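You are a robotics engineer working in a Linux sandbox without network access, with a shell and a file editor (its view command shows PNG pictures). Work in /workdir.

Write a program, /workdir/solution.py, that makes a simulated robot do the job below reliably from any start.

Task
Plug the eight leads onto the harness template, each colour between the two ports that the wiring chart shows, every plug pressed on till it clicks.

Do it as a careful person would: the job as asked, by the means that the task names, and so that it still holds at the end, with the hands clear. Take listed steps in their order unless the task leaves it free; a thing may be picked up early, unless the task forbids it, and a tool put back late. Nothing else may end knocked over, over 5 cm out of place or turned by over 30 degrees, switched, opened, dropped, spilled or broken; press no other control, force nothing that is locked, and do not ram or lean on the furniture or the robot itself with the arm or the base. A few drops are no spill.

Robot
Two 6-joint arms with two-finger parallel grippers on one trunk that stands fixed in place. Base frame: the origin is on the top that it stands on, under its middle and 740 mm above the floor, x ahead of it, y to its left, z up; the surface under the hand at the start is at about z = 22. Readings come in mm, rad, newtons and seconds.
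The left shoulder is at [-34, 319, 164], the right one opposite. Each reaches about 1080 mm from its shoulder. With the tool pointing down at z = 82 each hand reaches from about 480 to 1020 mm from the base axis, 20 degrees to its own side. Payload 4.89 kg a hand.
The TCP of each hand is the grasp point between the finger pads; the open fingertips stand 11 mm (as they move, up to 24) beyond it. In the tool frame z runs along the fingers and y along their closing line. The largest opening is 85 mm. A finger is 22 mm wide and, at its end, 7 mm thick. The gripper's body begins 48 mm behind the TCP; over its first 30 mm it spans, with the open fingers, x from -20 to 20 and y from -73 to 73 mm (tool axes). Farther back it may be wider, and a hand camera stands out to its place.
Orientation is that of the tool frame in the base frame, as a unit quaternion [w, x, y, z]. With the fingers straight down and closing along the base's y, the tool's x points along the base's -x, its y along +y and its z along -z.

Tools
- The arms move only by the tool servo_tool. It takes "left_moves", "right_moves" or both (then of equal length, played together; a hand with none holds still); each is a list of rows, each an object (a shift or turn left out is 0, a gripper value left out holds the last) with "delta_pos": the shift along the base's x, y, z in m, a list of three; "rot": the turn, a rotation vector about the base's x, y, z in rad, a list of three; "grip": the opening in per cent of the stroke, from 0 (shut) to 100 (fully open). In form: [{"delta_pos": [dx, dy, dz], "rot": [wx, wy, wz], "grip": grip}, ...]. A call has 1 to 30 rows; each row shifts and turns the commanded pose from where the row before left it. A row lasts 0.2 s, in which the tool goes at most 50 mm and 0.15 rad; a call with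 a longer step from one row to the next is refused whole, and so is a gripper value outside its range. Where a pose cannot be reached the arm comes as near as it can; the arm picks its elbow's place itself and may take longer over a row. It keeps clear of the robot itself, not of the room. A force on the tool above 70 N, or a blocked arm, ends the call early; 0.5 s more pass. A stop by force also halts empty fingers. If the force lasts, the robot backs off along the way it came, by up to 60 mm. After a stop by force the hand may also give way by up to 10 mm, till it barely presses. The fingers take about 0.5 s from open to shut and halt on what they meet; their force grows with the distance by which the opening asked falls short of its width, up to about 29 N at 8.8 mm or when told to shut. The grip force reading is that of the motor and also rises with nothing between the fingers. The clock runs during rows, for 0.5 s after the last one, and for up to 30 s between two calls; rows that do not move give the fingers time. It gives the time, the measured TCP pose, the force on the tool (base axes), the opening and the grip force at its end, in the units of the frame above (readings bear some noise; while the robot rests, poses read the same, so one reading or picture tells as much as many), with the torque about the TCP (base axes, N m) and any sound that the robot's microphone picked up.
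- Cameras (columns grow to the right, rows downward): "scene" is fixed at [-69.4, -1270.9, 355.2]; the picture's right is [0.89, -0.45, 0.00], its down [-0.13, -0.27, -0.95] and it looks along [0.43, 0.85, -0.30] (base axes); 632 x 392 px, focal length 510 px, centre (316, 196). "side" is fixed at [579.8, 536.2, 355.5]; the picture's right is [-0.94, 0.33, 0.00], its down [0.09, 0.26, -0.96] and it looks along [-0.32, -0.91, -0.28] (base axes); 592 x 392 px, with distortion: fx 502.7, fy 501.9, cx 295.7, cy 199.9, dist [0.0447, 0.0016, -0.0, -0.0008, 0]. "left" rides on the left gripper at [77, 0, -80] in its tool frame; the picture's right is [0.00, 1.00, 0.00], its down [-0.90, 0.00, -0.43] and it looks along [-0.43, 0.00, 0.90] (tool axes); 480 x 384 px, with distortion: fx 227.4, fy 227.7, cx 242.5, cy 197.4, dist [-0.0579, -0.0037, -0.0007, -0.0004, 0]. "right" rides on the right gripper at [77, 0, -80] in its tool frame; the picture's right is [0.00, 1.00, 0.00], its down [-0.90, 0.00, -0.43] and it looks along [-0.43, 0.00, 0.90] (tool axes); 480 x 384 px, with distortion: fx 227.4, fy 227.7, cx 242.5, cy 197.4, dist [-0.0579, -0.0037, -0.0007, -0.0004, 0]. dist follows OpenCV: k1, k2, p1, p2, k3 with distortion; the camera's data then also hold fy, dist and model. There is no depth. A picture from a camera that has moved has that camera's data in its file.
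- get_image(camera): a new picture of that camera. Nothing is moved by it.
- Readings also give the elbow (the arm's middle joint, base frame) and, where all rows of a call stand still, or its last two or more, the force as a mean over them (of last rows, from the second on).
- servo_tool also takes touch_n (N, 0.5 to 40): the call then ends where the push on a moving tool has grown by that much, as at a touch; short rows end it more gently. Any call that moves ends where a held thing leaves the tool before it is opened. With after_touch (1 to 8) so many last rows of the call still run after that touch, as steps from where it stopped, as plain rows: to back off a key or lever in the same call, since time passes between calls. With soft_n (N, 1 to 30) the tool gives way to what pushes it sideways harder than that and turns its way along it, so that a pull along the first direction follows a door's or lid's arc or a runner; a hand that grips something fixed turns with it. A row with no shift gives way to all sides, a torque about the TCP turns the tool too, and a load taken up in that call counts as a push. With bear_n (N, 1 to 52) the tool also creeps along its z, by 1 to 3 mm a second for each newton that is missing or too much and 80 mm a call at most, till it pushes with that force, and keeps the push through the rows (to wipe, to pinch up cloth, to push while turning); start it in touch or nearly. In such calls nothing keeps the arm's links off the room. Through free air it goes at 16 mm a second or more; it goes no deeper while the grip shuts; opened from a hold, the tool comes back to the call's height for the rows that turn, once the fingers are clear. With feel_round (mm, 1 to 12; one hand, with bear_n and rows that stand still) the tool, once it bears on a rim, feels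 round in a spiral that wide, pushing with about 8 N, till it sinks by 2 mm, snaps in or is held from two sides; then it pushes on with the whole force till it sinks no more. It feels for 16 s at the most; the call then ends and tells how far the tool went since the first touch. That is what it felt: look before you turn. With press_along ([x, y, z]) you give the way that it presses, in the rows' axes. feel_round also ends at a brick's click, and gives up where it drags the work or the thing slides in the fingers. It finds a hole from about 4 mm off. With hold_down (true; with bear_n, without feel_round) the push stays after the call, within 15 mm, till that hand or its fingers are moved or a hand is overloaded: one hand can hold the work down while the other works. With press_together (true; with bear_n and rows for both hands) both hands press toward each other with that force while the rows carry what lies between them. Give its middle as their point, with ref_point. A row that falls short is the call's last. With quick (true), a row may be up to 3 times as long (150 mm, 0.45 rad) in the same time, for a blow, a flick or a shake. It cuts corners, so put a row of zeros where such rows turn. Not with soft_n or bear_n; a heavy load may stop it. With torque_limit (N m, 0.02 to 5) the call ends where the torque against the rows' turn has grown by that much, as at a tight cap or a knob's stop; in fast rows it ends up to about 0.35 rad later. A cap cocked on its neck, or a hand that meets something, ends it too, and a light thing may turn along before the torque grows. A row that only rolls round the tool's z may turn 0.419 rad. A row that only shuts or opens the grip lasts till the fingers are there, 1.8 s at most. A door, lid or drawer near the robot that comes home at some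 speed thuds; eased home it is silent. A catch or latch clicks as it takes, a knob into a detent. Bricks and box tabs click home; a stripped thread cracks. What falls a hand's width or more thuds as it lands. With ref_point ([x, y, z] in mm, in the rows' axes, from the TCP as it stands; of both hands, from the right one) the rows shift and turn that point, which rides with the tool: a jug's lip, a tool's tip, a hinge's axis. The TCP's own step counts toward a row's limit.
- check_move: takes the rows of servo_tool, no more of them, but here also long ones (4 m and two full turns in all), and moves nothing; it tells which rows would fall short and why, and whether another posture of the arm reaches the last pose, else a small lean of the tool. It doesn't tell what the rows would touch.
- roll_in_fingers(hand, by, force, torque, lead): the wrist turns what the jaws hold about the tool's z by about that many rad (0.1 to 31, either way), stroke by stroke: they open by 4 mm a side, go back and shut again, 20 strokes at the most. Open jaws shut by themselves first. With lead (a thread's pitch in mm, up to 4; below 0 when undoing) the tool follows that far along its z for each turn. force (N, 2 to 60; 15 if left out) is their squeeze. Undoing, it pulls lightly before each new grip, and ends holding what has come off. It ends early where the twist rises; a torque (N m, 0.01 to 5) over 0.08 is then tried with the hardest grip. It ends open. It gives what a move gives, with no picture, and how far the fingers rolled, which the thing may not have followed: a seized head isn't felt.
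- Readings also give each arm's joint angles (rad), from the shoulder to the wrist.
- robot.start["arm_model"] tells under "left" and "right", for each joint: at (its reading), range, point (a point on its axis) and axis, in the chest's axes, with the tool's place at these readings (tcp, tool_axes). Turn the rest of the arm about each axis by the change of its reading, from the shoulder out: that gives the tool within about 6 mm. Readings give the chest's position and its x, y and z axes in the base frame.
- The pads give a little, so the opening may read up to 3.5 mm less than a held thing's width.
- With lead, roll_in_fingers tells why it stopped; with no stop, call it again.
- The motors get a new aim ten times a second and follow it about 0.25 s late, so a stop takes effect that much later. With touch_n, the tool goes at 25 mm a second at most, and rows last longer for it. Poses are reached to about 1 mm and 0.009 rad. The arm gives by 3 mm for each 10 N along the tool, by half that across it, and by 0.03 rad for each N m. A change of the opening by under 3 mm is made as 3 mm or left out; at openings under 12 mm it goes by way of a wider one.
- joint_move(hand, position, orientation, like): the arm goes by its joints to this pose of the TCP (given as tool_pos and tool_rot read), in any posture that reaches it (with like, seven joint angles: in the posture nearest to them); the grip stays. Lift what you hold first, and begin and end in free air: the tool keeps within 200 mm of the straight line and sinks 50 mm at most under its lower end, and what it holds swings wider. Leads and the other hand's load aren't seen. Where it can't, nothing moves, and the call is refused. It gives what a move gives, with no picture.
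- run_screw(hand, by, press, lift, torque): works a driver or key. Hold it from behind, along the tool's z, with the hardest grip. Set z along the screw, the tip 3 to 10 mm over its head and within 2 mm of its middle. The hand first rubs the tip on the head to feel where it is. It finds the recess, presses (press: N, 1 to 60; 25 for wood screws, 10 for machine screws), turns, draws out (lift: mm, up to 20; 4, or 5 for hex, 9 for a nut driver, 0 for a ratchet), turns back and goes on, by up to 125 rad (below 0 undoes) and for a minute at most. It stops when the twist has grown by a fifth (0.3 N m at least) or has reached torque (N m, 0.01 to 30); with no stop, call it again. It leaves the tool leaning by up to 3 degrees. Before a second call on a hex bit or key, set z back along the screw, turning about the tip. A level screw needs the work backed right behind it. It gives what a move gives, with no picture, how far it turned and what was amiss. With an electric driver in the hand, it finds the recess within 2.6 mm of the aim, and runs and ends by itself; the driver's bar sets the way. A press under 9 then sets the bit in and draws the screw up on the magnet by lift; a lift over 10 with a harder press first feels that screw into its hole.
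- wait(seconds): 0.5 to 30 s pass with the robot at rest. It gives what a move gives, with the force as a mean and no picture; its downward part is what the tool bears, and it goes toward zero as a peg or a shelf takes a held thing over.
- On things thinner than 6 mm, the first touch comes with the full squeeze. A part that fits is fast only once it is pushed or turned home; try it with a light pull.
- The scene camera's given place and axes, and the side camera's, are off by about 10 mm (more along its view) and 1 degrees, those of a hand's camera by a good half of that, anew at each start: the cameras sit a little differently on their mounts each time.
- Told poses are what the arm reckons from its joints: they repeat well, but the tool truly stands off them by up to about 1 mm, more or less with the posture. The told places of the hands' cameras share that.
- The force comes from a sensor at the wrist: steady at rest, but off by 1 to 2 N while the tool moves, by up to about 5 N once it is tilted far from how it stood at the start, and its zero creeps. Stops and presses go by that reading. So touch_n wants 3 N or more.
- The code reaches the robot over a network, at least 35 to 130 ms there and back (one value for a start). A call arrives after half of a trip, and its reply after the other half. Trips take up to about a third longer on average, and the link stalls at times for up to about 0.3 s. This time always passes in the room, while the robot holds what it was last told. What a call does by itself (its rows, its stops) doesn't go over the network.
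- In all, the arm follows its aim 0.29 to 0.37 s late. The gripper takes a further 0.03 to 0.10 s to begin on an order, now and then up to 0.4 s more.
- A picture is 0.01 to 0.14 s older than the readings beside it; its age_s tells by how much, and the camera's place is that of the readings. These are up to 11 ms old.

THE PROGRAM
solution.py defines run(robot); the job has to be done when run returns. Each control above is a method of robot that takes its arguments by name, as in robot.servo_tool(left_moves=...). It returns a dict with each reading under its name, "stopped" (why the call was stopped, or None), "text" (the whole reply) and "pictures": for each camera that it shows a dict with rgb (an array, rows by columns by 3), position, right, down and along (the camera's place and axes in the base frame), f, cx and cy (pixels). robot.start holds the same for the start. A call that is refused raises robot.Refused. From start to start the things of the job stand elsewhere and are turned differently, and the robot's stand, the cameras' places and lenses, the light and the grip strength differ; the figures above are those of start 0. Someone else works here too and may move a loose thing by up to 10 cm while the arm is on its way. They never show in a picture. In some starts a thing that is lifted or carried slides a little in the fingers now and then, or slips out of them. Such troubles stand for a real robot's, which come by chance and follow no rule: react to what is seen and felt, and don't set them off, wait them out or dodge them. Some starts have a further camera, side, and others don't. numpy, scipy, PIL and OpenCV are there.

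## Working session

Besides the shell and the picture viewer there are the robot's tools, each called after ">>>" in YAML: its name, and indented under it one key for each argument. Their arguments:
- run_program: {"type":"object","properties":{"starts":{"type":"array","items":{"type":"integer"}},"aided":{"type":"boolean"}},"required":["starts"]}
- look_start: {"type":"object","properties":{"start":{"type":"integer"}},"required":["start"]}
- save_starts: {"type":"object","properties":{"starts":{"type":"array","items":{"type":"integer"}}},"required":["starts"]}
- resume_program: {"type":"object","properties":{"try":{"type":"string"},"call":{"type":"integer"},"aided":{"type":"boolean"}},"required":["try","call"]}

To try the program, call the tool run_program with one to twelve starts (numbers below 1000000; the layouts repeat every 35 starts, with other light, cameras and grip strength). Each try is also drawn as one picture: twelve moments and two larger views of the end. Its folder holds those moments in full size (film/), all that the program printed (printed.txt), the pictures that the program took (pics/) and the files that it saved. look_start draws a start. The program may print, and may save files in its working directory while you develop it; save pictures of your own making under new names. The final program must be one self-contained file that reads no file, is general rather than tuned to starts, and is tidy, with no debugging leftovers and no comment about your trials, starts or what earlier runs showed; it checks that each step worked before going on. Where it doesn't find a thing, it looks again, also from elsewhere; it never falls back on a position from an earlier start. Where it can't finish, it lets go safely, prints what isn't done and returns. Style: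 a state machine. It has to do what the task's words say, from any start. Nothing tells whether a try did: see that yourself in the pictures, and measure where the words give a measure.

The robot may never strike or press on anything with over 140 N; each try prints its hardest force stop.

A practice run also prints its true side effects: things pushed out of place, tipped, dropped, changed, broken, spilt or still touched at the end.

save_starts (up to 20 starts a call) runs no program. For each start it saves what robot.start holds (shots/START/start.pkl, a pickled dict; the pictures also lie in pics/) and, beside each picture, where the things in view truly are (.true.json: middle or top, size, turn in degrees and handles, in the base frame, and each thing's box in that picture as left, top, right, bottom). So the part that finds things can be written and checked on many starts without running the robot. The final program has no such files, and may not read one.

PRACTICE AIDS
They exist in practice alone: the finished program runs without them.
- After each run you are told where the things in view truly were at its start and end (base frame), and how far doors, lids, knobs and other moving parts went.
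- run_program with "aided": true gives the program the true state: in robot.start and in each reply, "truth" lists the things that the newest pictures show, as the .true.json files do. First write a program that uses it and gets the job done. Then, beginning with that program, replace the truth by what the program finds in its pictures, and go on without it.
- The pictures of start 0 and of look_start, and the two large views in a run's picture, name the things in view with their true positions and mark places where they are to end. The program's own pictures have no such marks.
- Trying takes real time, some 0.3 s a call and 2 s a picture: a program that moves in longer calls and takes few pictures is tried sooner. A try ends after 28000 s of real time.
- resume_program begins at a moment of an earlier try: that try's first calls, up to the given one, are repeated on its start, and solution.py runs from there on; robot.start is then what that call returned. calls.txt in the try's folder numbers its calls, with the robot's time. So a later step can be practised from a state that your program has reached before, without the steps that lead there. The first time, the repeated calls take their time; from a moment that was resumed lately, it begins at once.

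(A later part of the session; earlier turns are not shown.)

```bash
cd /workdir; ls; ls dev; wc -l dev/parts/*; cat dev/stub.py; cat dev/harness.py
```

```text
dev
pics
runs
shots
solution.py
start0
H.npy
__pycache__
a.png
av.py
b.png
b108.png
b65.png
ba0.py
build.py
c1.py
c2.py
cal010.pkl
cal_all.py
cam.py
ch1.py
ch2.py
cm.py
cm2.py
cm3.py
cm4.py
col.py
core.py
crops.py
crops2.py
dry.py
e1.py
e2.py
e3.py
e4.py
e5.py
e6.py
e7.py
e8.py
ed.py
ex.py
f1.py
f2.py
f3.py
f4.py
f5.py
final.py
final_solution.py
fs.py
harness.py
hv.py
k1.py
k2.py
k3.py
k4.py
k5.py
k6.py
kin.py
lib.py
m0.png
m1.png
m16.png
m2.png
mont.py
mv.py
parts
parts_017
parts_018
parts_027
pv.py
q0.pkl
q1.py
reg.py
s3.py
sn2.py
snaps.py
st1.py
st2.py
stereo.py
stub.py
t1.py
t10.py
t11.py
t12.py
t13.py
t14.py
t15.py
t16.py
t17.py
t18.py
t19.py
t2.py
t20.py
t21.py
t22.py
t23.py
t24.out
t24.py
t25.py
t3.py
t4.py
t5.py
t6.py
t7.py
t8.py
t9.py
tile.py
tr.py
viz.py
wk.py
x1.py
x10.py
x2.py
x3.py
x4.py
x5.py
x6.py
x7.py
x8.py
x9.py
xp.py
xv.py
zv.py
   158 dev/parts/p1_base.py
   272 dev/parts/p2_colour.py
   183 dev/parts/p3_board.py
   287 dev/parts/p4_arm.py
   277 dev/parts/p5_look.py
   421 dev/parts/p6_plan.py
   531 dev/parts/p7_job.py
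  2129 total
import os; os.environ['OMP_NUM_THREADS']=os.environ['OPENBLAS_NUM_THREADS']='1'
import sys; sys.path.insert(0,'/workdir/dev')
import core, harness
run=harness.guarded(core.run)
import pickle,time,sys,traceback,numpy as np
np.set_printoptions(suppress=True,precision=1,linewidth=220)
def desc(f):
    hd=lambda v:np.degrees(np.arctan2(v[1],v[0]))
    return 'none' if f is None else '%s t%.0f top%.0f stub%.0f/%.0f m%.2f %s'%(f.middle,f.tilt,hd(f.axis),hd(f.stub),np.degrees(np.arcsin(f.stub[2])),f.match,getattr(f,'results',[])[:3])
LIMIT=5400
class Proxy:
    def __init__(s,robot):
        s._r=robot; s.t0=time.time(); s.start=robot.start; s.Refused=robot.Refused; s.n=0; s.log=[]; s.truth=robot.start.get('truth'); s.clock=0; s.f=open('trace.txt','w'); s.last=robot.start
    def __getattr__(s,name):
        def call(**k):
            if time.time()-s.t0>LIMIT or s.n>1800: raise RuntimeError('watchdog')
            s.n+=1; r=getattr(s._r,name)(**k); s.clock=r.get('clock',s.clock)
            if name=='get_image':
                s.truth=r.get('truth'); d=r['pictures'][k['camera']]; d['call']=s.n; d['cam']=k['camera']
                s.log.append(('pic',s.n,{a:b for a,b in d.items() if a!='rgb'},s.truth,{a:b for a,b in s.last.items() if a.startswith('right')}))
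                print(s.n,'pic',file=s.f,flush=True)
            elif 'right_tool_pos' in r:
                s.last=r
                extra=[l[:300] for l in r['text'].split('\n') if not l.startswith(('left','right','chest','clock','stopped'))]
                print(s.n,r['clock'],len(k.get('right_moves',[])),{a:b for a,b in k.items() if 'moves' not in a} or '',r['right_tool_pos'],'F',r.get('right_mean force',r['right_contact_force']),'M',r['right_moment'],'op',r['right_opening'],r['right_grasp_force'],(r['stopped'] or '').replace('the force on the tool changed by as much as was asked','TOUCH').split('; the commanded')[0],extra or '',file=s.f,flush=True)
            return r
        return call
    def note(s,*a,show=False):
        t=' '.join(str(round(float(x),2)) if isinstance(x,(float,np.floating)) else str(x) for x in a)
        print('#',t,file=s.f,flush=True)
        if show: print(t,flush=True)
        if a[0]=='!!' or a[:2]==('==','CHOOSE'): s.save()
    def trouble(s,*a): s.note('!!',*a,str(sys.exc_info()[1])[:150])
    def keep(s,tag,obj): s.log.append((tag,s.n,obj))
    def pics(s,n=1): return [e[1] for e in s.log if e[0]=='pic'][-n:]
    def exam(s,c,p,f):
        if f is not None: f.patches=None; f.results=[(round(r[0]),round(r[1].tilt)) for r in sorted(f.results,key=lambda r:r[0])]
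        s.keep('exam',(c,p,s.pics(3),f)); s.note('exam',c,p,desc(f))
    def plan(s,j):
        g,p=j.grasp,j.plan; s.keep('plan',(j.lead.colour,p.plug,g,p))
        s.note('plan',j.lead.colour,'grasp',g.pose,'op',g.opening,'beta',g.pitch,'stub',g.stub,'cost',g.cost,*(('port',p.port,'yaw',p.yaw,'astray',(p.yaw+g.stub-j.lead.stub_wish(p.port)+180)%360-180,'cost',p.cost,'spot',p.spot) if p.port else ('aside',p.pose,p.cost)))
    def snap(s,tag,j):
        j.hand.look(); s.keep('snap',(tag,j.lead and j.lead.colour,s.n,j.grasp,j.plan)); s.note('snap',tag,s.n)
    def plugs(s,c): return [t for t in s.truth or [] if t['name']==c+' plug']
    def save(s): pickle.dump(s.log,open('log.pkl','wb'))
def guarded(fn):
    def run(robot):
        R=Proxy(robot); t0=time.time(); c0=time.process_time()
        try: fn(R)
        except Exception: 
            t=traceback.format_exc(); print(t[-700:]); print(t,file=R.f,flush=True)
        R.note('real',round(time.time()-t0),'cpu',round(time.process_time()-c0),'sim',R.clock); R.save()
    return run
def loadlog(run):
    import cv2
    L=pickle.load(open(run+'/log.pkl','rb'))
    import glob,os
    files=sorted((f for f in glob.glob(run+'/pics/*_right.png') if int(os.path.basename(f).split('_')[0])>0),key=lambda f:int(os.path.basename(f).split('_')[0]))
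    ents=[e for e in L if e[0]=='pic' and e[2]['cam']=='right']
    files=files[len(files)-len(ents):] if len(files)>len(ents) else files
    idx={e[1]:(e,f) for e,f in zip(ents,files)}
    class Pics(dict):
        order=[e[1] for e in ents]
        def __missing__(s,n):
            e,f=idx[n]; d=dict(e[2]); d['rgb']=cv2.imread(f)[:,:,::-1].copy(); d['truth']=e[3]; d['state']=e[4]; d['file']=f; s[n]=d; return d
    return L,Pics()
def park(R):
    d=(np.array([400,400,380])-R.start['left_tool_pos'])/1000; n=int(np.linalg.norm(d)/.048)+1
    return R.servo_tool(left_moves=[{'delta_pos':list(d/n)}]*n)
```

```bash
cd /workdir/dev; cat parts/p1_base.py; cat parts/p6_plan.py
```

```text
"""Plugs the eight leads onto the harness template as the wiring chart shows.

Lengths are in mm, angles in degrees unless a name says otherwise, places in the base frame.
The right hand does the work and its camera the looking; the left hand keeps out of the way.
A pose is [x, y, z, yaw, pitch] of the point midway between the shut fingertips.
"""
import contextlib
import itertools
from dataclasses import dataclass, field
from enum import Enum, auto

import cv2
import numpy as np
from scipy.ndimage import gaussian_filter1d, map_coordinates
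from scipy.optimize import brentq, least_squares, linear_sum_assignment
from scipy.spatial.transform import Rotation

# ---------------------------------------------------------------- the things

# Template, in its own frame: origin in the middle of its top, x toward the pickups.
PORTS = {
    "battery": (-96, -156), "jack": (-96, -72), "tone": (-96, 6),
    "volume out": (-96, 72), "volume t": (-96, 114), "volume in": (-96, 156),
    "preamp 9v": (-20, -156), "preamp out": (-20, -114), "preamp in": (-20, -72),
    "switch out": (-20, 30), "switch b": (-20, 72), "switch m": (-20, 114), "switch n": (-20, 156),
    "bridge": (58, -122), "middle": (58, 0), "neck": (58, 122),
}
OUTLINE = (-131, 132, -186, 186)
PANELS = [(-124, -52, 50, 178), (-46, 26, 8, 178), (-46, 26, -178, -50)]
PARTS = [(-80, -52, -167, -109), (-80, -53, -86, -57), (-78, -54, -6, 18), (-78, -54, 66, 90),
         (7, 21, 40, 102), (7, 20, -172, -127),
         (87, 113, -164, -80), (87, 113, -42, 42), (87, 113, 80, 164)]
LEVER = (10, 18, 66, 76)
BOARD_TOP, PARTS_TOP, LEVER_TOP = 22.0, 41.0, 52.0
DISC_RADIUS, DISC_TOP, PIN_TOP = 9.0, 26.0, 34.1

# Plug: heights count from its mouth; the cord leaves it sideways through a stub.
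RADIUS, HEIGHT, COLLAR_RADIUS, COLLAR_HEIGHT = 8.0, 20.0, 7.0, 4.0
BODY_MIDDLE = (HEIGHT + COLLAR_HEIGHT) / 2
STUB_HEIGHT, STUB_RADIUS, STUB_REACH, CORD_RADIUS = 13.0, 2.3, 14.0, 1.3

# Lead: how much longer it is than its ports are apart, how far out its hanging end swings from the held one,
# how far that end is dragged to stand it up, and how far it is eased back once it has been pulled straight.
SLACK, OVERHANG, DRAG, EASE = 108.0, 37.0, 30.0, 12.0

# Gripper.
TIP, STROKE, FINGER_HALF_WIDTH, FINGER_THICKNESS = 24.3, 85.0, 11.0, 7.0
UP = np.array([0.0, 0.0, 1.0])

RELEASE = 26.0                             # the opening that lets go of a plug
HOVER = 36.0                               # the height of a plug's mouth over its port before it goes on
STRETCH_HEIGHT = 42.0                      # and over the bench while its cord is pulled straight
ARCHES = 88.0                              # the height at which the fingers pass over the cords on the template
PUSH, HARDEST_PUSH = 32.0, 48.0            # N: on a plug in the fingers, and on its top
PATIENCE, ALL_PATIENCE = 16, 60            # the setbacks after which a lead is left, and the whole job
PARKED = np.array([400.0, 400.0, 380.0])   # where the left hand waits


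# ---------------------------------------------------------------- geometry

def unit(v):
    return v / (np.linalg.norm(v, axis=-1, keepdims=True) + 1e-9)


def wrap(angle):
    return (angle + 180.0) % 360.0 - 180.0


def heading(v):
    return np.degrees(np.arctan2(v[..., 1], v[..., 0]))


def level(angle):
    """The horizontal unit vector with that heading."""
    a = np.radians(angle)
    return np.stack([np.cos(a), np.sin(a), np.zeros_like(a)], -1)


def spin(angle):
    return Rotation.from_euler("z", angle, degrees=True).as_matrix()


def tool_axes(pose):
    """Columns x, y, z of the tool. With pitch above 0 the wrist leans toward the yaw's heading."""
    pose = np.asarray(pose, float)
    ahead, pitch = level(pose[..., 3]), np.radians(pose[..., 4:5])
    return np.stack([-ahead * np.cos(pitch) + UP * np.sin(pitch), np.cross(UP, ahead),
                     -ahead * np.sin(pitch) - UP * np.cos(pitch)], -1)


def shifted(pose, by):
    return np.r_[pose[:3] + by, pose[3:]]


def segment_distance(points, a, b):
    along = b - a
    share = np.clip(((points - a) * along).sum(-1) / ((along * along).sum(-1) + 1e-9), 0, 1)
    return np.linalg.norm(points - a - share[..., None] * along, axis=-1)


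def ramp(value, low, high):
    return np.clip((value - low) / (high - low), 0, 1)


def disc(radius):
    r = int(np.ceil(radius))
    return (np.hypot(*np.mgrid[-r:r + 1, -r:r + 1]) <= radius + 0.01).astype(np.uint8)


class View:
    """A picture of the hand camera; mount is the camera's shift and turn from its told place."""

    def __init__(self, picture, mount=None):
        self.picture, self.rgb = picture, picture["rgb"]
        u, _, vt = np.linalg.svd(np.array([picture[k] for k in ("right", "down", "along")], float).T)
        mount = np.zeros(6) if mount is None else mount
        self.eye = np.array(picture["position"], float) + u @ vt @ mount[:3]
        self.axes = u @ vt @ Rotation.from_rotvec(mount[3:]).as_matrix()
        self.focal = np.array([picture["f"], picture.get("fy", picture["f"])])
        self.centre = np.array([picture["cx"], picture["cy"]])
        self.lens = np.array(picture.get("dist", np.zeros(5)), float)

    def _bend(self, p):
        k1, k2, p1, p2, k3 = self.lens
        x, y = p[..., 0], p[..., 1]
        r2 = np.minimum(x * x + y * y, 3.0)
        gain = 1 + r2 * (k1 + r2 * (k2 + r2 * k3))
        return np.stack([x * gain + 2 * p1 * x * y + p2 * (r2 + 2 * x * x),
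                         y * gain + 2 * p2 * x * y + p1 * (r2 + 2 * y * y)], -1)

    def project(self, points):
        c = (np.asarray(points, float) - self.eye) @ self.axes
        return self._bend(c[..., :2] / np.maximum(c[..., 2:], 1e-3)) * self.focal + self.centre

    def ray(self, pixels):
        bent = (np.asarray(pixels, float) - self.centre) / self.focal
        p = bent
        for _ in range(10):
            p = p + bent - self._bend(p)
        return unit(np.concatenate([p, np.ones_like(p[..., :1])], -1) @ self.axes.T)

    def at_height(self, pixels, z):
        ray = self.ray(pixels)
        return self.eye + ray * (z - self.eye[2]) / ray[..., 2:]

    def sample(self, points, image=None):
        """The picture's values at a grid of points."""
        pixels = np.clip(self.project(points), -9, 999).astype(np.float32)
        image = self.rgb if image is None else image
        return cv2.remap(image, pixels[..., 0], pixels[..., 1], cv2.INTER_LINEAR)

    def shows(self, points):
        """Whether points fall in the part of the picture that the open fingers leave free."""
        column, row = np.moveaxis(self.project(points), -1, 0)
        height, width = self.rgb.shape[:2]
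        free = (row < 212) | ((row < 340) & (abs(column - self.centre[0]) < 55))
        return free & (row > 2) & (row < height - 3) & (column > 2) & (column < width - 3)



# ---------------------------------------------------------------- grasps

@dataclass
class Grasp:
    """A hold on a plug, and how the plug then sits in the hand."""
    pose: np.ndarray
    opening: float
    mouth: np.ndarray   # from the fingertips, in tool axes; of a loose hold, the point that is set on the bench
    pitch: float        # at which the held plug is upright; of a loose hold, at which it is put down
    stub: float         # the stub's heading from the yaw, at that pitch
    cost: float
    cover: float = 0.0  # the length of the body between the pads; 0 of a loose hold
    lean: float = 0.0   # of a pinch on its end, by how much the plug still leans when it is put down

    @property
    def firm(self):
        return self.cover >= 10.5

    @property
    def tipping(self):
        """How far the hand drags a leaning plug's top, with its rim on the bench, to tip it upright."""
        lean = np.radians(self.lean)
        return (HEIGHT - 2) * np.sin(lean) + COLLAR_RADIUS * (1 - np.cos(lean)) + 2.3 * (lean > 0)

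    def over(self, place, yaw):
        """The pose that holds the plug upright with its mouth at that place."""
        return np.r_[place - tool_axes([0, 0, 0, yaw, self.pitch]) @ self.mouth, yaw, self.pitch]

    def stub_at(self, poses):
        """The end of the held plug's stub, and its direction, at these poses."""
        upright, axes = tool_axes([0, 0, 0, 0, self.pitch]), tool_axes(poses)
        way = axes @ (level(self.stub) @ upright)
        return poses[..., :3] + axes @ (self.mouth + STUB_HEIGHT * upright[2]) + STUB_REACH * way, way


def hold_across(plug, yaw, pitch):
    """The grasp at that yaw and pitch whose pads cover most of the body, or None."""
    axes = tool_axes([0, 0, 0, yaw, pitch])
    axis, stub = plug.axis @ axes, plug.stub @ axes
    axis = unit(axis * [1, 0, 1])
    middles = np.stack(np.meshgrid(np.arange(-12, 12.1, 0.5), 0, np.arange(-12, 8.1, 0.5)), -1).reshape(-1, 3)
    corners = np.array([[-FINGER_HALF_WIDTH, 0, 0], [FINGER_HALF_WIDTH, 0, 0]]) - middles[:, None]
    lying, in_the_way = plug.tilt > 60, abs(stub[1]) > 0.7
    if lying and abs(stub[1]) > 0.45:
        return None
    fits = plug.middle[2] + (corners @ axes[2]).min(1) >= (1.5 if lying else 4.5)
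    fits &= BODY_MIDDLE + (corners @ axis).min(1) >= (1.0 if lying else 4.0)
    if in_the_way:
        fits &= middles[:, 2] + axis[2] * (STUB_HEIGHT - BODY_MIDDLE) >= STUB_RADIUS + 0.2
    line = middles[:, None] + axis * (np.arange(COLLAR_HEIGHT + 0.5, HEIGHT) - BODY_MIDDLE)[:, None]
    covered = ramp(np.minimum(-line[..., 2], FINGER_HALF_WIDTH - abs(line[..., 0])), 0, 3).sum(1)
    covered = np.where(fits, covered - 0.01 * abs(middles[:, 0]), 0)
    if covered.max() < 2.5:
        return None
    middle = middles[covered.argmax()]
    upright = np.degrees(np.arctan2(axis[0], -axis[2]))
    stub = tool_axes([0, 0, 0, 0, upright]) @ stub
    askew = np.degrees(np.arcsin(min(abs(stub[1]), 1)))
    if not in_the_way:
        stub[1] = np.clip(stub[1], -0.45 * abs(stub[0]), 0.45 * abs(stub[0]))
    cost = (14 - covered.max()) / 5 + (upright / 30) ** 2 + (min(askew, 45) / 25) ** 2
    return Grasp(np.r_[plug.middle - axes @ middle, yaw, pitch], 30.0 + 6 * (askew > 30), middle - axis * BODY_MIDDLE,
                 upright, heading(stub), cost, covered.max())


def across_grasps(hand, plug):
    """The grasps across a plug's body that the arm and the room allow, and from which it can be turned upright."""
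    if plug.tilt < 25:
        yaws = heading(plug.stub) + np.array([0, -20, 20, -40, 40, -65, 65, 90])
        leans = (0, -15, 15, -30, 25, 35, 45)
    else:
        yaws, leans = heading(plug.axis) + np.array([0, -10, 10]), (-35, -30, -25, -15, 0, 15, 30, 45, 50, 55, 60)
    grasps = []
    for yaw, lean in itertools.product(hand.nearest_turn(plug.middle, np.r_[yaws, yaws + 180]), leans):
        pitch = lean + np.degrees(np.arctan2(plug.axis @ level(yaw), plug.axis[2]))
        grasp = hold_across(plug, yaw, pitch) if -41 < pitch < 66 else None
        if grasp:
            grasp.cost += (plug.axis @ level(yaw + 90) / 0.15) ** 2 * (plug.tilt >= 25)
            grasp.cost += 4 * ramp(pitch, 35, 50) * (not grasp.firm)
            grasps.append(grasp)
    return with_room(hand, grasps)


def end_pinches(hand, plug):
    """Holds on the top end of a lying plug, clear of its stub, in which it can be tipped upright on the bench."""
    yaw, pitch = hand.nearest_turn(plug.middle, heading(plug.axis) + 180), max(90 - plug.tilt, 0) / 2 - 6
    axes, grasps = tool_axes([0, 0, 0, yaw, pitch]), []
    edge = plug.at(STUB_HEIGHT + (STUB_RADIUS + 0.5) / np.sin(np.radians(pitch + plug.tilt)))
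    tip = np.r_[edge[:2], max(edge[2] - 1, RADIUS)] + FINGER_HALF_WIDTH * axes[:, 0] + 3.7 * axes[:, 2]
    for lean in (18, 26, 34):
        final = pitch + plug.tilt - lean
        final_axes = tool_axes([0, 0, 0, yaw, final])
        turned = final_axes @ axes.T @ plug.axes
        foot = (plug.middle - tip) @ axes + lowest_point(np.zeros(3), turned) * final_axes[2]
        grasps.append(Grasp(np.r_[tip, yaw, pitch], 30.0, foot, final, heading(turned[:, 0]) - yaw, (lean / 22) ** 2, 4.0, lean))
    return with_room(hand, grasps, narrowings=(0, 6, 9))


def toppling_grasps(hand, plug):
    """Holds on the top of a standing plug, in which it is turned about its stub and put down on its side."""
    grasps = []
    for turn, (pitch, final) in itertools.product((90, -90, 65, -65, 115, -115), ((45, -35), (-30, 50), (30, -40), (-15, 60))):
        yaw = hand.nearest_turn(plug.middle, heading(plug.stub) + turn)
        hold = hold_across(plug, yaw, pitch)
        if hold:
            grasps.append(turning_grasp(plug, hold.pose, final, 30.0, abs(abs(turn) - 90) / 12 + (80 - abs(final - pitch)) / 10))
            grasps[-1].cover = 4.0
    return with_room(hand, grasps)


def turning_grasp(plug, pose, final, opening, cost):
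    """The grasp at that pose, from which the plug is put down at the final pitch."""
    axes, final_axes = tool_axes(pose), tool_axes(np.r_[pose[:4], final])
    turned, middle = final_axes @ axes.T @ plug.axes, (plug.middle - pose[:3]) @ axes
    corner = FINGER_HALF_WIDTH * abs(np.sin(np.radians(final)))
    height = max(-lowest_point(np.zeros(3), turned), middle @ final_axes[2] + corner + 2)
    stub = -turned[:, 2] if plug.tilt > 120 else turned[:, 0]
    return Grasp(pose, opening, middle - height * final_axes[2], final, heading(stub) - pose[3], cost)


def with_room(hand, grasps, narrowings=(0, 6)):
    """Those grasps that the hand can come down to and shut in, dearer where it is tight."""
    kept = []
    shut = hand.margin([grasp.pose for grasp in grasps], 2 * RADIUS, skip=("pins",)) if grasps else []
    for grasp in itertools.compress(grasps, np.greater_equal(shut, 0)):
        for narrower in narrowings:
            room = hand.margin([grasp.pose, shifted(grasp.pose, 40 * UP)], grasp.opening - narrower).min()
            if room > 0.5:
                grasp.opening -= narrower
                grasp.cost += narrower / 6 + 2 * ramp(room, 5, 0)
                kept.append(grasp)
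                break
    return sorted(kept, key=lambda g: g.cost)


def loose_grasps(hand, plug, floor=0.0):
    """Grasps that will lift a plug though not turn it upright. One on its head is put down with its stub up."""
    grasps, on_head, lying = [], plug.tilt > 120, 60 < plug.tilt < 120
    for turn, pitch in itertools.product(range(0, 360, 30 if lying else 20), (0, -20, 20, -35, 35)):
        yaw = hand.nearest_turn(plug.middle, heading(plug.axis) + turn)
        final = np.clip(pitch - 90 * on_head * np.sign(plug.stub @ level(yaw)), -40, 60)
        corner = FINGER_HALF_WIDTH * abs(np.sin(np.radians(pitch)))
        cost = 4 * (plug.stub @ level(yaw + 90)) ** 2 + (9 - abs(final - pitch) / 10 if on_head else (pitch / 20) ** 2)
        cost += 3 * (lying and turn % 90 > 0)
        for aside in (0, -6, 6, -9, 9):
            tip = np.r_[plug.middle[:2], floor + max(3.2 + 0.8 * corner, 2 + corner)] + aside * level(yaw)
            grasps.append(turning_grasp(plug, np.r_[tip, yaw, pitch], final, 36.0, cost + (aside / 5) ** 2))
    return with_room(hand, grasps)


# ---------------------------------------------------------------- leads

def arc_headings(chord, length, side):
    """A cord's heading all along it, if it bows in an arc to the left (1) or the right (-1) of its chord."""
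    half = brentq(lambda a: np.sin(a) / a - min(np.linalg.norm(chord) / length, 0.99), 0.01, np.pi)
    return heading(chord) + side * np.degrees(half) * np.linspace(1, -1, 40)


def arc(start, end, length, side):
    return start + np.cumsum(level(arc_headings(end - start, length, side)), 0) * length / 40


def lost_in_bend(angle):
    """By how much a cord reaches less far if it has to bend by that much where it leaves its plug."""
    bend = np.radians(abs(wrap(angle)))
    return STUB_REACH * (1 - np.cos(bend)) + 9 * (bend - np.sin(bend))


@dataclass
class Lead:
    colour: str
    ports: dict                                  # name -> place of the pin's foot
    seated: dict = field(default_factory=dict)   # name -> heading of the plug's stub
    side: int = 1                                # the cord is to bow left (1) or right of the way between the ports
    buried: float = 0.0                          # above 0 once another cord was seen to lie across it
    kinked: float = 0.0                          # the length that kinks take from it, raised when it gets taut
    moves: int = 0                               # how often its next plug was set aside
    setbacks: int = 0
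    lost: int = 0                                # how often in a row none of its plugs was found
    failures: list = field(default_factory=list)  # the poses of grasps that came to nothing
    shunned: np.ndarray = None                   # the place of a plug by which the lead would not come free

    @property
    def span(self):
        first, second = self.ports.values()
        return second - first

    @property
    def length(self):
        return np.linalg.norm(self.span) + SLACK - self.kinked

    @property
    def free_ports(self):
        return [name for name in self.ports if name not in self.seated]

    @property
    def anchor(self):
        return self.ports[next(iter(self.seated))] + UP * STUB_HEIGHT

    @property
    def anchor_stub(self):
        return next(iter(self.seated.values()))

    def reach(self, toward):
        """How far from the seated plug the other one gets in that heading, if its own stub points back."""
        return self.length - lost_in_bend(toward - self.anchor_stub)

    def reaches(self, place):
        return not self.seated or np.linalg.norm(place - self.anchor) < self.length + self.kinked + 25

    def shuns(self, place):
        return self.shunned is not None and np.linalg.norm((place - self.shunned)[:2]) < 25

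    def warily(self, grasps):
        """The grasps, best first, made dearer where they are like one that failed."""
        for grasp in grasps:
            grasp.cost += 3 * sum((abs(grasp.pose - pose) < (15, 15, 15, 25, 18)).all() for pose in self.failures)
        return sorted(grasps, key=lambda grasp: grasp.cost)

    def bow(self, side):
        return arc(*self.ports.values(), self.length, side)

    def stub_wish(self, port):
        """The heading that the stub at that port should have for the cord to bow as planned."""
        first, *_, last = arc_headings(self.span, self.length, 0.85 * self.side)
        return first if port == next(iter(self.ports)) else last + 180

    def turn_wish(self, plug, place, stub):
        """How far to turn the second plug on its way to that place and stub heading so that the cord gets no twist."""
        def bend(place, stub):
            chord = heading(place - self.anchor)
            return wrap(chord - self.anchor_stub) + wrap(stub + 180 - chord)
        return bend(place, stub) - bend(plug.middle, heading(plug.stub))

    def slack(self, grasp, poses):
        """The length of cord to spare between the seated plug and the held one."""
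        fixed = level(self.anchor_stub)
        end, held = grasp.stub_at(poses)
        chord = end - self.anchor - STUB_REACH * fixed
        bends = np.arccos(np.clip([unit(chord) @ fixed, -(unit(chord) * held).sum(-1)], -1, 1))
        return self.length - 2 * STUB_REACH - np.linalg.norm(chord, axis=-1) - 9 * (bends - np.sin(bends)).sum(0)


@dataclass
class Plan:
    """What to do with a plug: seat it at a port with that yaw or, without a port, put it down at that pose."""
    plug: Plug
    grasp: Grasp
    cost: float
    port: str = None
    yaw: float = None
    pose: np.ndarray = None
    stretch: bool = False     # whether the cord is pulled straight first
    spot: np.ndarray = None   # where the lead's other plug is to rest till its turn
    way: list = None          # the way on which it is set there


def plan_seating(hand, lead, plug, grasps, port):
    """The best of these grasps for seating a plug at a port, with the yaw there, or None."""
    place, wish, best = lead.ports[port], lead.stub_wish(port), None
    astray = np.array([0, -12, 12, -25, 25, -40, 40, -55, 55, -75, 75, -100, 100, -130, 130, 180])
    for grasp in grasps:
        if best and grasp.cost > best.cost:
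            break
        yaws = hand.nearest_turn(place, wish + astray - grasp.stub)
        poses = [grasp.over(place + UP * height, yaw) for height in (2, HOVER, 110) for yaw in yaws]
        room = hand.margin(poses, RELEASE, skip=("pins",)).reshape(3, -1).min(0)
        costs = grasp.cost + np.minimum((astray / 35) ** 2, abs(astray) / 20) + 2 * ramp(room, 8, 0)
        costs += 2 * ramp(hand.leeway(poses[:len(yaws)], PUSH), 3, -3)
        if lead.seated:
            twist = abs(yaws - astray - grasp.pose[3] - lead.turn_wish(plug, place, wish))
            costs += 4 * ramp(twist, 150, 300)
        costs[room < 1.5] = np.inf
        if costs.min() < (best.cost if best else np.inf):
            best = Plan(plug, grasp, costs.min(), port, yaws[costs.argmin()])
    return best


def spot_costs(hand, elbow_room, spots):
    """How ill suited these places on the bench are for putting a plug down and taking it up again."""
    room = hand.room
    from_base = np.linalg.norm((spots - hand.arm.shoulder)[..., :2], axis=-1)
    solid = room.gap(spots + UP * 20, skip=set(room.layers) - {"clutter"})
    return (5 * ramp(elbow_room[room.cells(spots)], 36, 0) ** 2 + 14 * ramp(room.beside("board", spots), 70, 0) ** 2
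            + 14 * ramp(solid, 110, 0) ** 2 + 14 * ramp(room.beside("edge", spots), 70, 0) ** 2
            + 8 * ramp(from_base, 340, 200) ** 2)


def best_apart(spots, costs, count, gap):
    """(cost, spot) of the cheapest spots that lie that far apart."""
    spots, costs, best = spots.reshape(-1, 3), costs.flatten(), []
    for _ in range(count):
        best.append((costs.min(), spots[costs.argmin()]))
        costs[np.linalg.norm(spots - best[-1][1], axis=1) < gap] += 1000
    return best


def resting_spots(hand, elbow_room, lead, port, wish):
    """(cost, spot) of places where the second plug may rest, best in the wished heading from the first one's port."""
    turns, shares = np.meshgrid(np.arange(-180, 180, 4.0), np.arange(0.55, 0.88, 0.04))
    ways = level(wish + turns)
    spots = lead.ports[port] * [1, 1, 0] + ways * (shares * (lead.length - lost_in_bend(turns)))[..., None]
    costs = sum(spot_costs(hand, elbow_room, spots + ways * by) for by in (0, DRAG)) * 0.6
    return best_apart(spots, costs + (turns / 70) ** 2 + 5 * (0.87 - shares), 8, 28)


def plan_lay_out(hand, elbow_room, lead, plan):
    """Adds to a first plug's plan how the hanging one is set down and dragged upright; tells whether it can be."""
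    grasp, port, length = plan.grasp, lead.ports[plan.port], lead.length
    hover = grasp.over(port + UP * HOVER, plan.yaw)
    stations = [(OVERHANG - DRAG, length + 60), (OVERHANG - DRAG, length - 18), (0.36 * length - DRAG, 0.93 * length - 12),
                (0.57 * length - 0.7 * DRAG, 0.82 * length - 9), (0.75 * length - 0.3 * DRAG, 0.66 * length - 6),
                (0.87 * length, 0.5 * length - 3)]
    options = itertools.product(resting_spots(hand, elbow_room, lead, plan.port, plan.yaw + grasp.stub),
                                ((1, 0), (0.8, 0.5), (0.5, 2), (0, 4)), ((6, 0), (5, 0.3), (3, 1.5)))
    for cost, spot, share, last in sorted(((a + b + c, spot, share, last) for (a, spot), (share, b), (last, c) in options),
                                          key=lambda option: option[0]):
        yaw = plan.yaw + share * wrap(heading(spot - port) - plan.yaw - grasp.stub)
        way = [grasp.over(spot - level(yaw + grasp.stub) * back + UP * height, yaw) for back, height in stations[:last]]
        way += [np.r_[hover[:2], max(0.4 * length, hover[2]), hover[3:]], hover]
        if hand.margin(way, RELEASE).min() > 1 and hand.margin(hand.steps(way, 100), RELEASE).min() > 1:
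            plan.cost, plan.spot, plan.way = plan.cost + cost, spot, way
            return True
    return False


def plan_drawing(hand, lead, plug, other):
    """The way on which the held plug draws its cord out from under the template; empty if it lies clear of it."""
    room, chord = hand.room, (plug.middle - other) * [1, 1, 0]
    side = np.sign(wrap(heading(plug.stub) - heading(-chord)))
    lies = np.vstack([arc(plug.middle, other, lead.length, side), np.linspace(plug.middle, other)])
    if room.beside("board", lies).min() > 6:
        return []
    along = np.arange(15, lead.length, 5.0)
    for turn in sorted(np.arange(-120, 121, 6.0), key=abs):
        if (room.beside("board", other + along[:, None] * level(heading(chord) + turn)) < np.minimum(0.3 * along, 30)).any():
            continue
        share = np.linspace(0, 1, 7)[1:]
        radii = np.linalg.norm(chord) + share ** 3 * (lead.length - 8 - np.linalg.norm(chord))
        shifts = radii[:, None] * level(heading(chord) + share * turn) - chord
        way = [shifted(hand.pose, shift) for shift in shifts]
        if hand.margin(hand.steps([hand.pose] + way, 100), RELEASE, skip=("loose",)).min() > 1:
            return way
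    return []


def best_setting(hand, elbow_room, lead, plug, grasp, spots, costs, cord):
    """The best plan to put a plug down on one of these spots, with its stub toward a point of its cord, or None."""
    costs = costs + spot_costs(hand, elbow_room, spots) + 6 * ramp(hand.room.beside("loose", spots), 35, 5)
    best, turns = None, np.arange(-135, 136, 15.0)
    for cost, spot in best_apart(spots, costs + 1000 * (hand.room.beside("board", spots) < 15), 14, 17):
        if best and grasp.cost + cost > best.cost:
            break
        stub = heading(cord - spot)
        yaws = hand.nearest_turn(spot, stub + turns - grasp.stub)
        poses = np.array([grasp.over(spot, yaw) for yaw in yaws])
        room = np.min([hand.margin(poses + np.pad(by * level(yaws) + UP * height, ((0, 0), (0, 2))), RELEASE)
                       for by, height in ((0, 1), (grasp.tipping, 1), (0, STRETCH_HEIGHT))], 0)
        costs = grasp.cost + cost + (turns / 35) ** 2 + 2 * ramp(room, 10, 3) + 1000 * (room < 3)
        if lead.seated:
            costs += 6 * ramp(abs(yaws - turns - grasp.pose[3] - lead.turn_wish(plug, spot, stub)), 150, 300)
            costs += 1000 * (lead.slack(grasp, poses) < -5)
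        else:
            costs += ((yaws - grasp.pose[3]) / 120) ** 2
        if costs.min() < (best.cost if best else 1000):
            best = Plan(plug, grasp, costs.min(), pose=poses[costs.argmin()])
    return best


def plan_setting(hand, elbow_room, lead, plug, grasp, near, cord):
    """The plan to put a plug down near a place, or None."""
    spots = (near * [1, 1, 0] + box_grid((-180, 181, -180, 181), 9.0)).reshape(-1, 3)
    costs = np.linalg.norm((spots - near)[:, :2], axis=1) / 30
    costs += 10 * ramp(np.linalg.norm((spots - plug.middle)[:, :2], axis=1), 60, 25) * (not grasp.cover)
    if lead.seated:
        spare = lead.reach(heading(spots - lead.anchor)) - np.linalg.norm(spots - lead.anchor, axis=1)
        costs += 8 * ramp(spare, 40, 5) + 1000 * (spare < 5)
    return best_setting(hand, elbow_room, lead, plug, grasp, spots, costs, lead.anchor if lead.seated else cord)


def plan_stretching(hand, elbow_room, lead, plug, grasp):
    """The plan to pull a second plug's cord straight and put the plug down at the end of it, or None."""
    headings, plans = heading(plug.middle - lead.anchor) + np.arange(-180, 180, 4.0), []
    for aside in (0, 45, 75):
        reach = lead.reach(headings) - lost_in_bend(aside)
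        spots = lead.anchor * [1, 1, 0] + level(headings) * (reach - EASE)[:, None]
        lines = np.linspace(lead.anchor, spots + UP * (STRETCH_HEIGHT + STUB_HEIGHT), 50)[6:]
        clear = hand.room.gap(lines, skip=("board", "loose", "edge")).min(0)
        costs = 3 * ramp(clear, 4, -3) + (wrap(headings - headings[45]) / 60) ** 2 + (aside / 60) ** 2
        plans.append(best_setting(hand, elbow_room, lead, plug, grasp, spots, costs, lead.anchor))
    plan = min(filter(None, plans), key=lambda plan: plan.cost, default=None)
    if plan:
        plan.stretch = True
    return plan


def plan_swing(hand, lead, grasp, goal):
    """A way for the second plug to a pose, on which the cord is neither taut nor trailing."""
    share, ways = np.linspace(0, 1, 15)[:, None], []
    hump = np.minimum(1, 4 * np.minimum(share, 1 - share))
    outward = unit(((hand.pose + goal)[:3] / 2 - hand.arm.shoulder) * [1, 1, 0])
    heights = np.arange(max(goal[2], 65), 340, 4.0)
    for lean, out, late in itertools.product((None, 0, 20), (0, 35, -35, 70), (1, 2, 0.5)):
        way = hand.pose + (goal - hand.pose) * share
        way[:, :3] += hump * out * outward
        way[:, 3:4] = hand.pose[3] + (goal[3] - hand.pose[3]) * share ** late
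        if lean is not None:
            way[:, 4:] += hump * (lean - way[:, 4:])
        slack = lead.slack(grasp, (way * [1, 1, 0, 1, 1])[:, None] + heights[:, None] * [0, 0, 1, 0, 0])
        way[:, 2] = heights[np.maximum((slack > 42).sum(1) - 1, 0)]
        way = list(way[1:]) + [goal]
        poses = hand.steps([hand.pose] + way, 60, 25)[1:]
        if hand.margin(poses, RELEASE).min() > 1.5:
            ways.append((lead.slack(grasp, poses[4:]).min(), way))
            if ways[-1][0] > 0:
                break
    if not ways:
        return hand.route(goal, RELEASE, 85, over_board=65)
    return max(ways, key=lambda option: option[0])[1]
```

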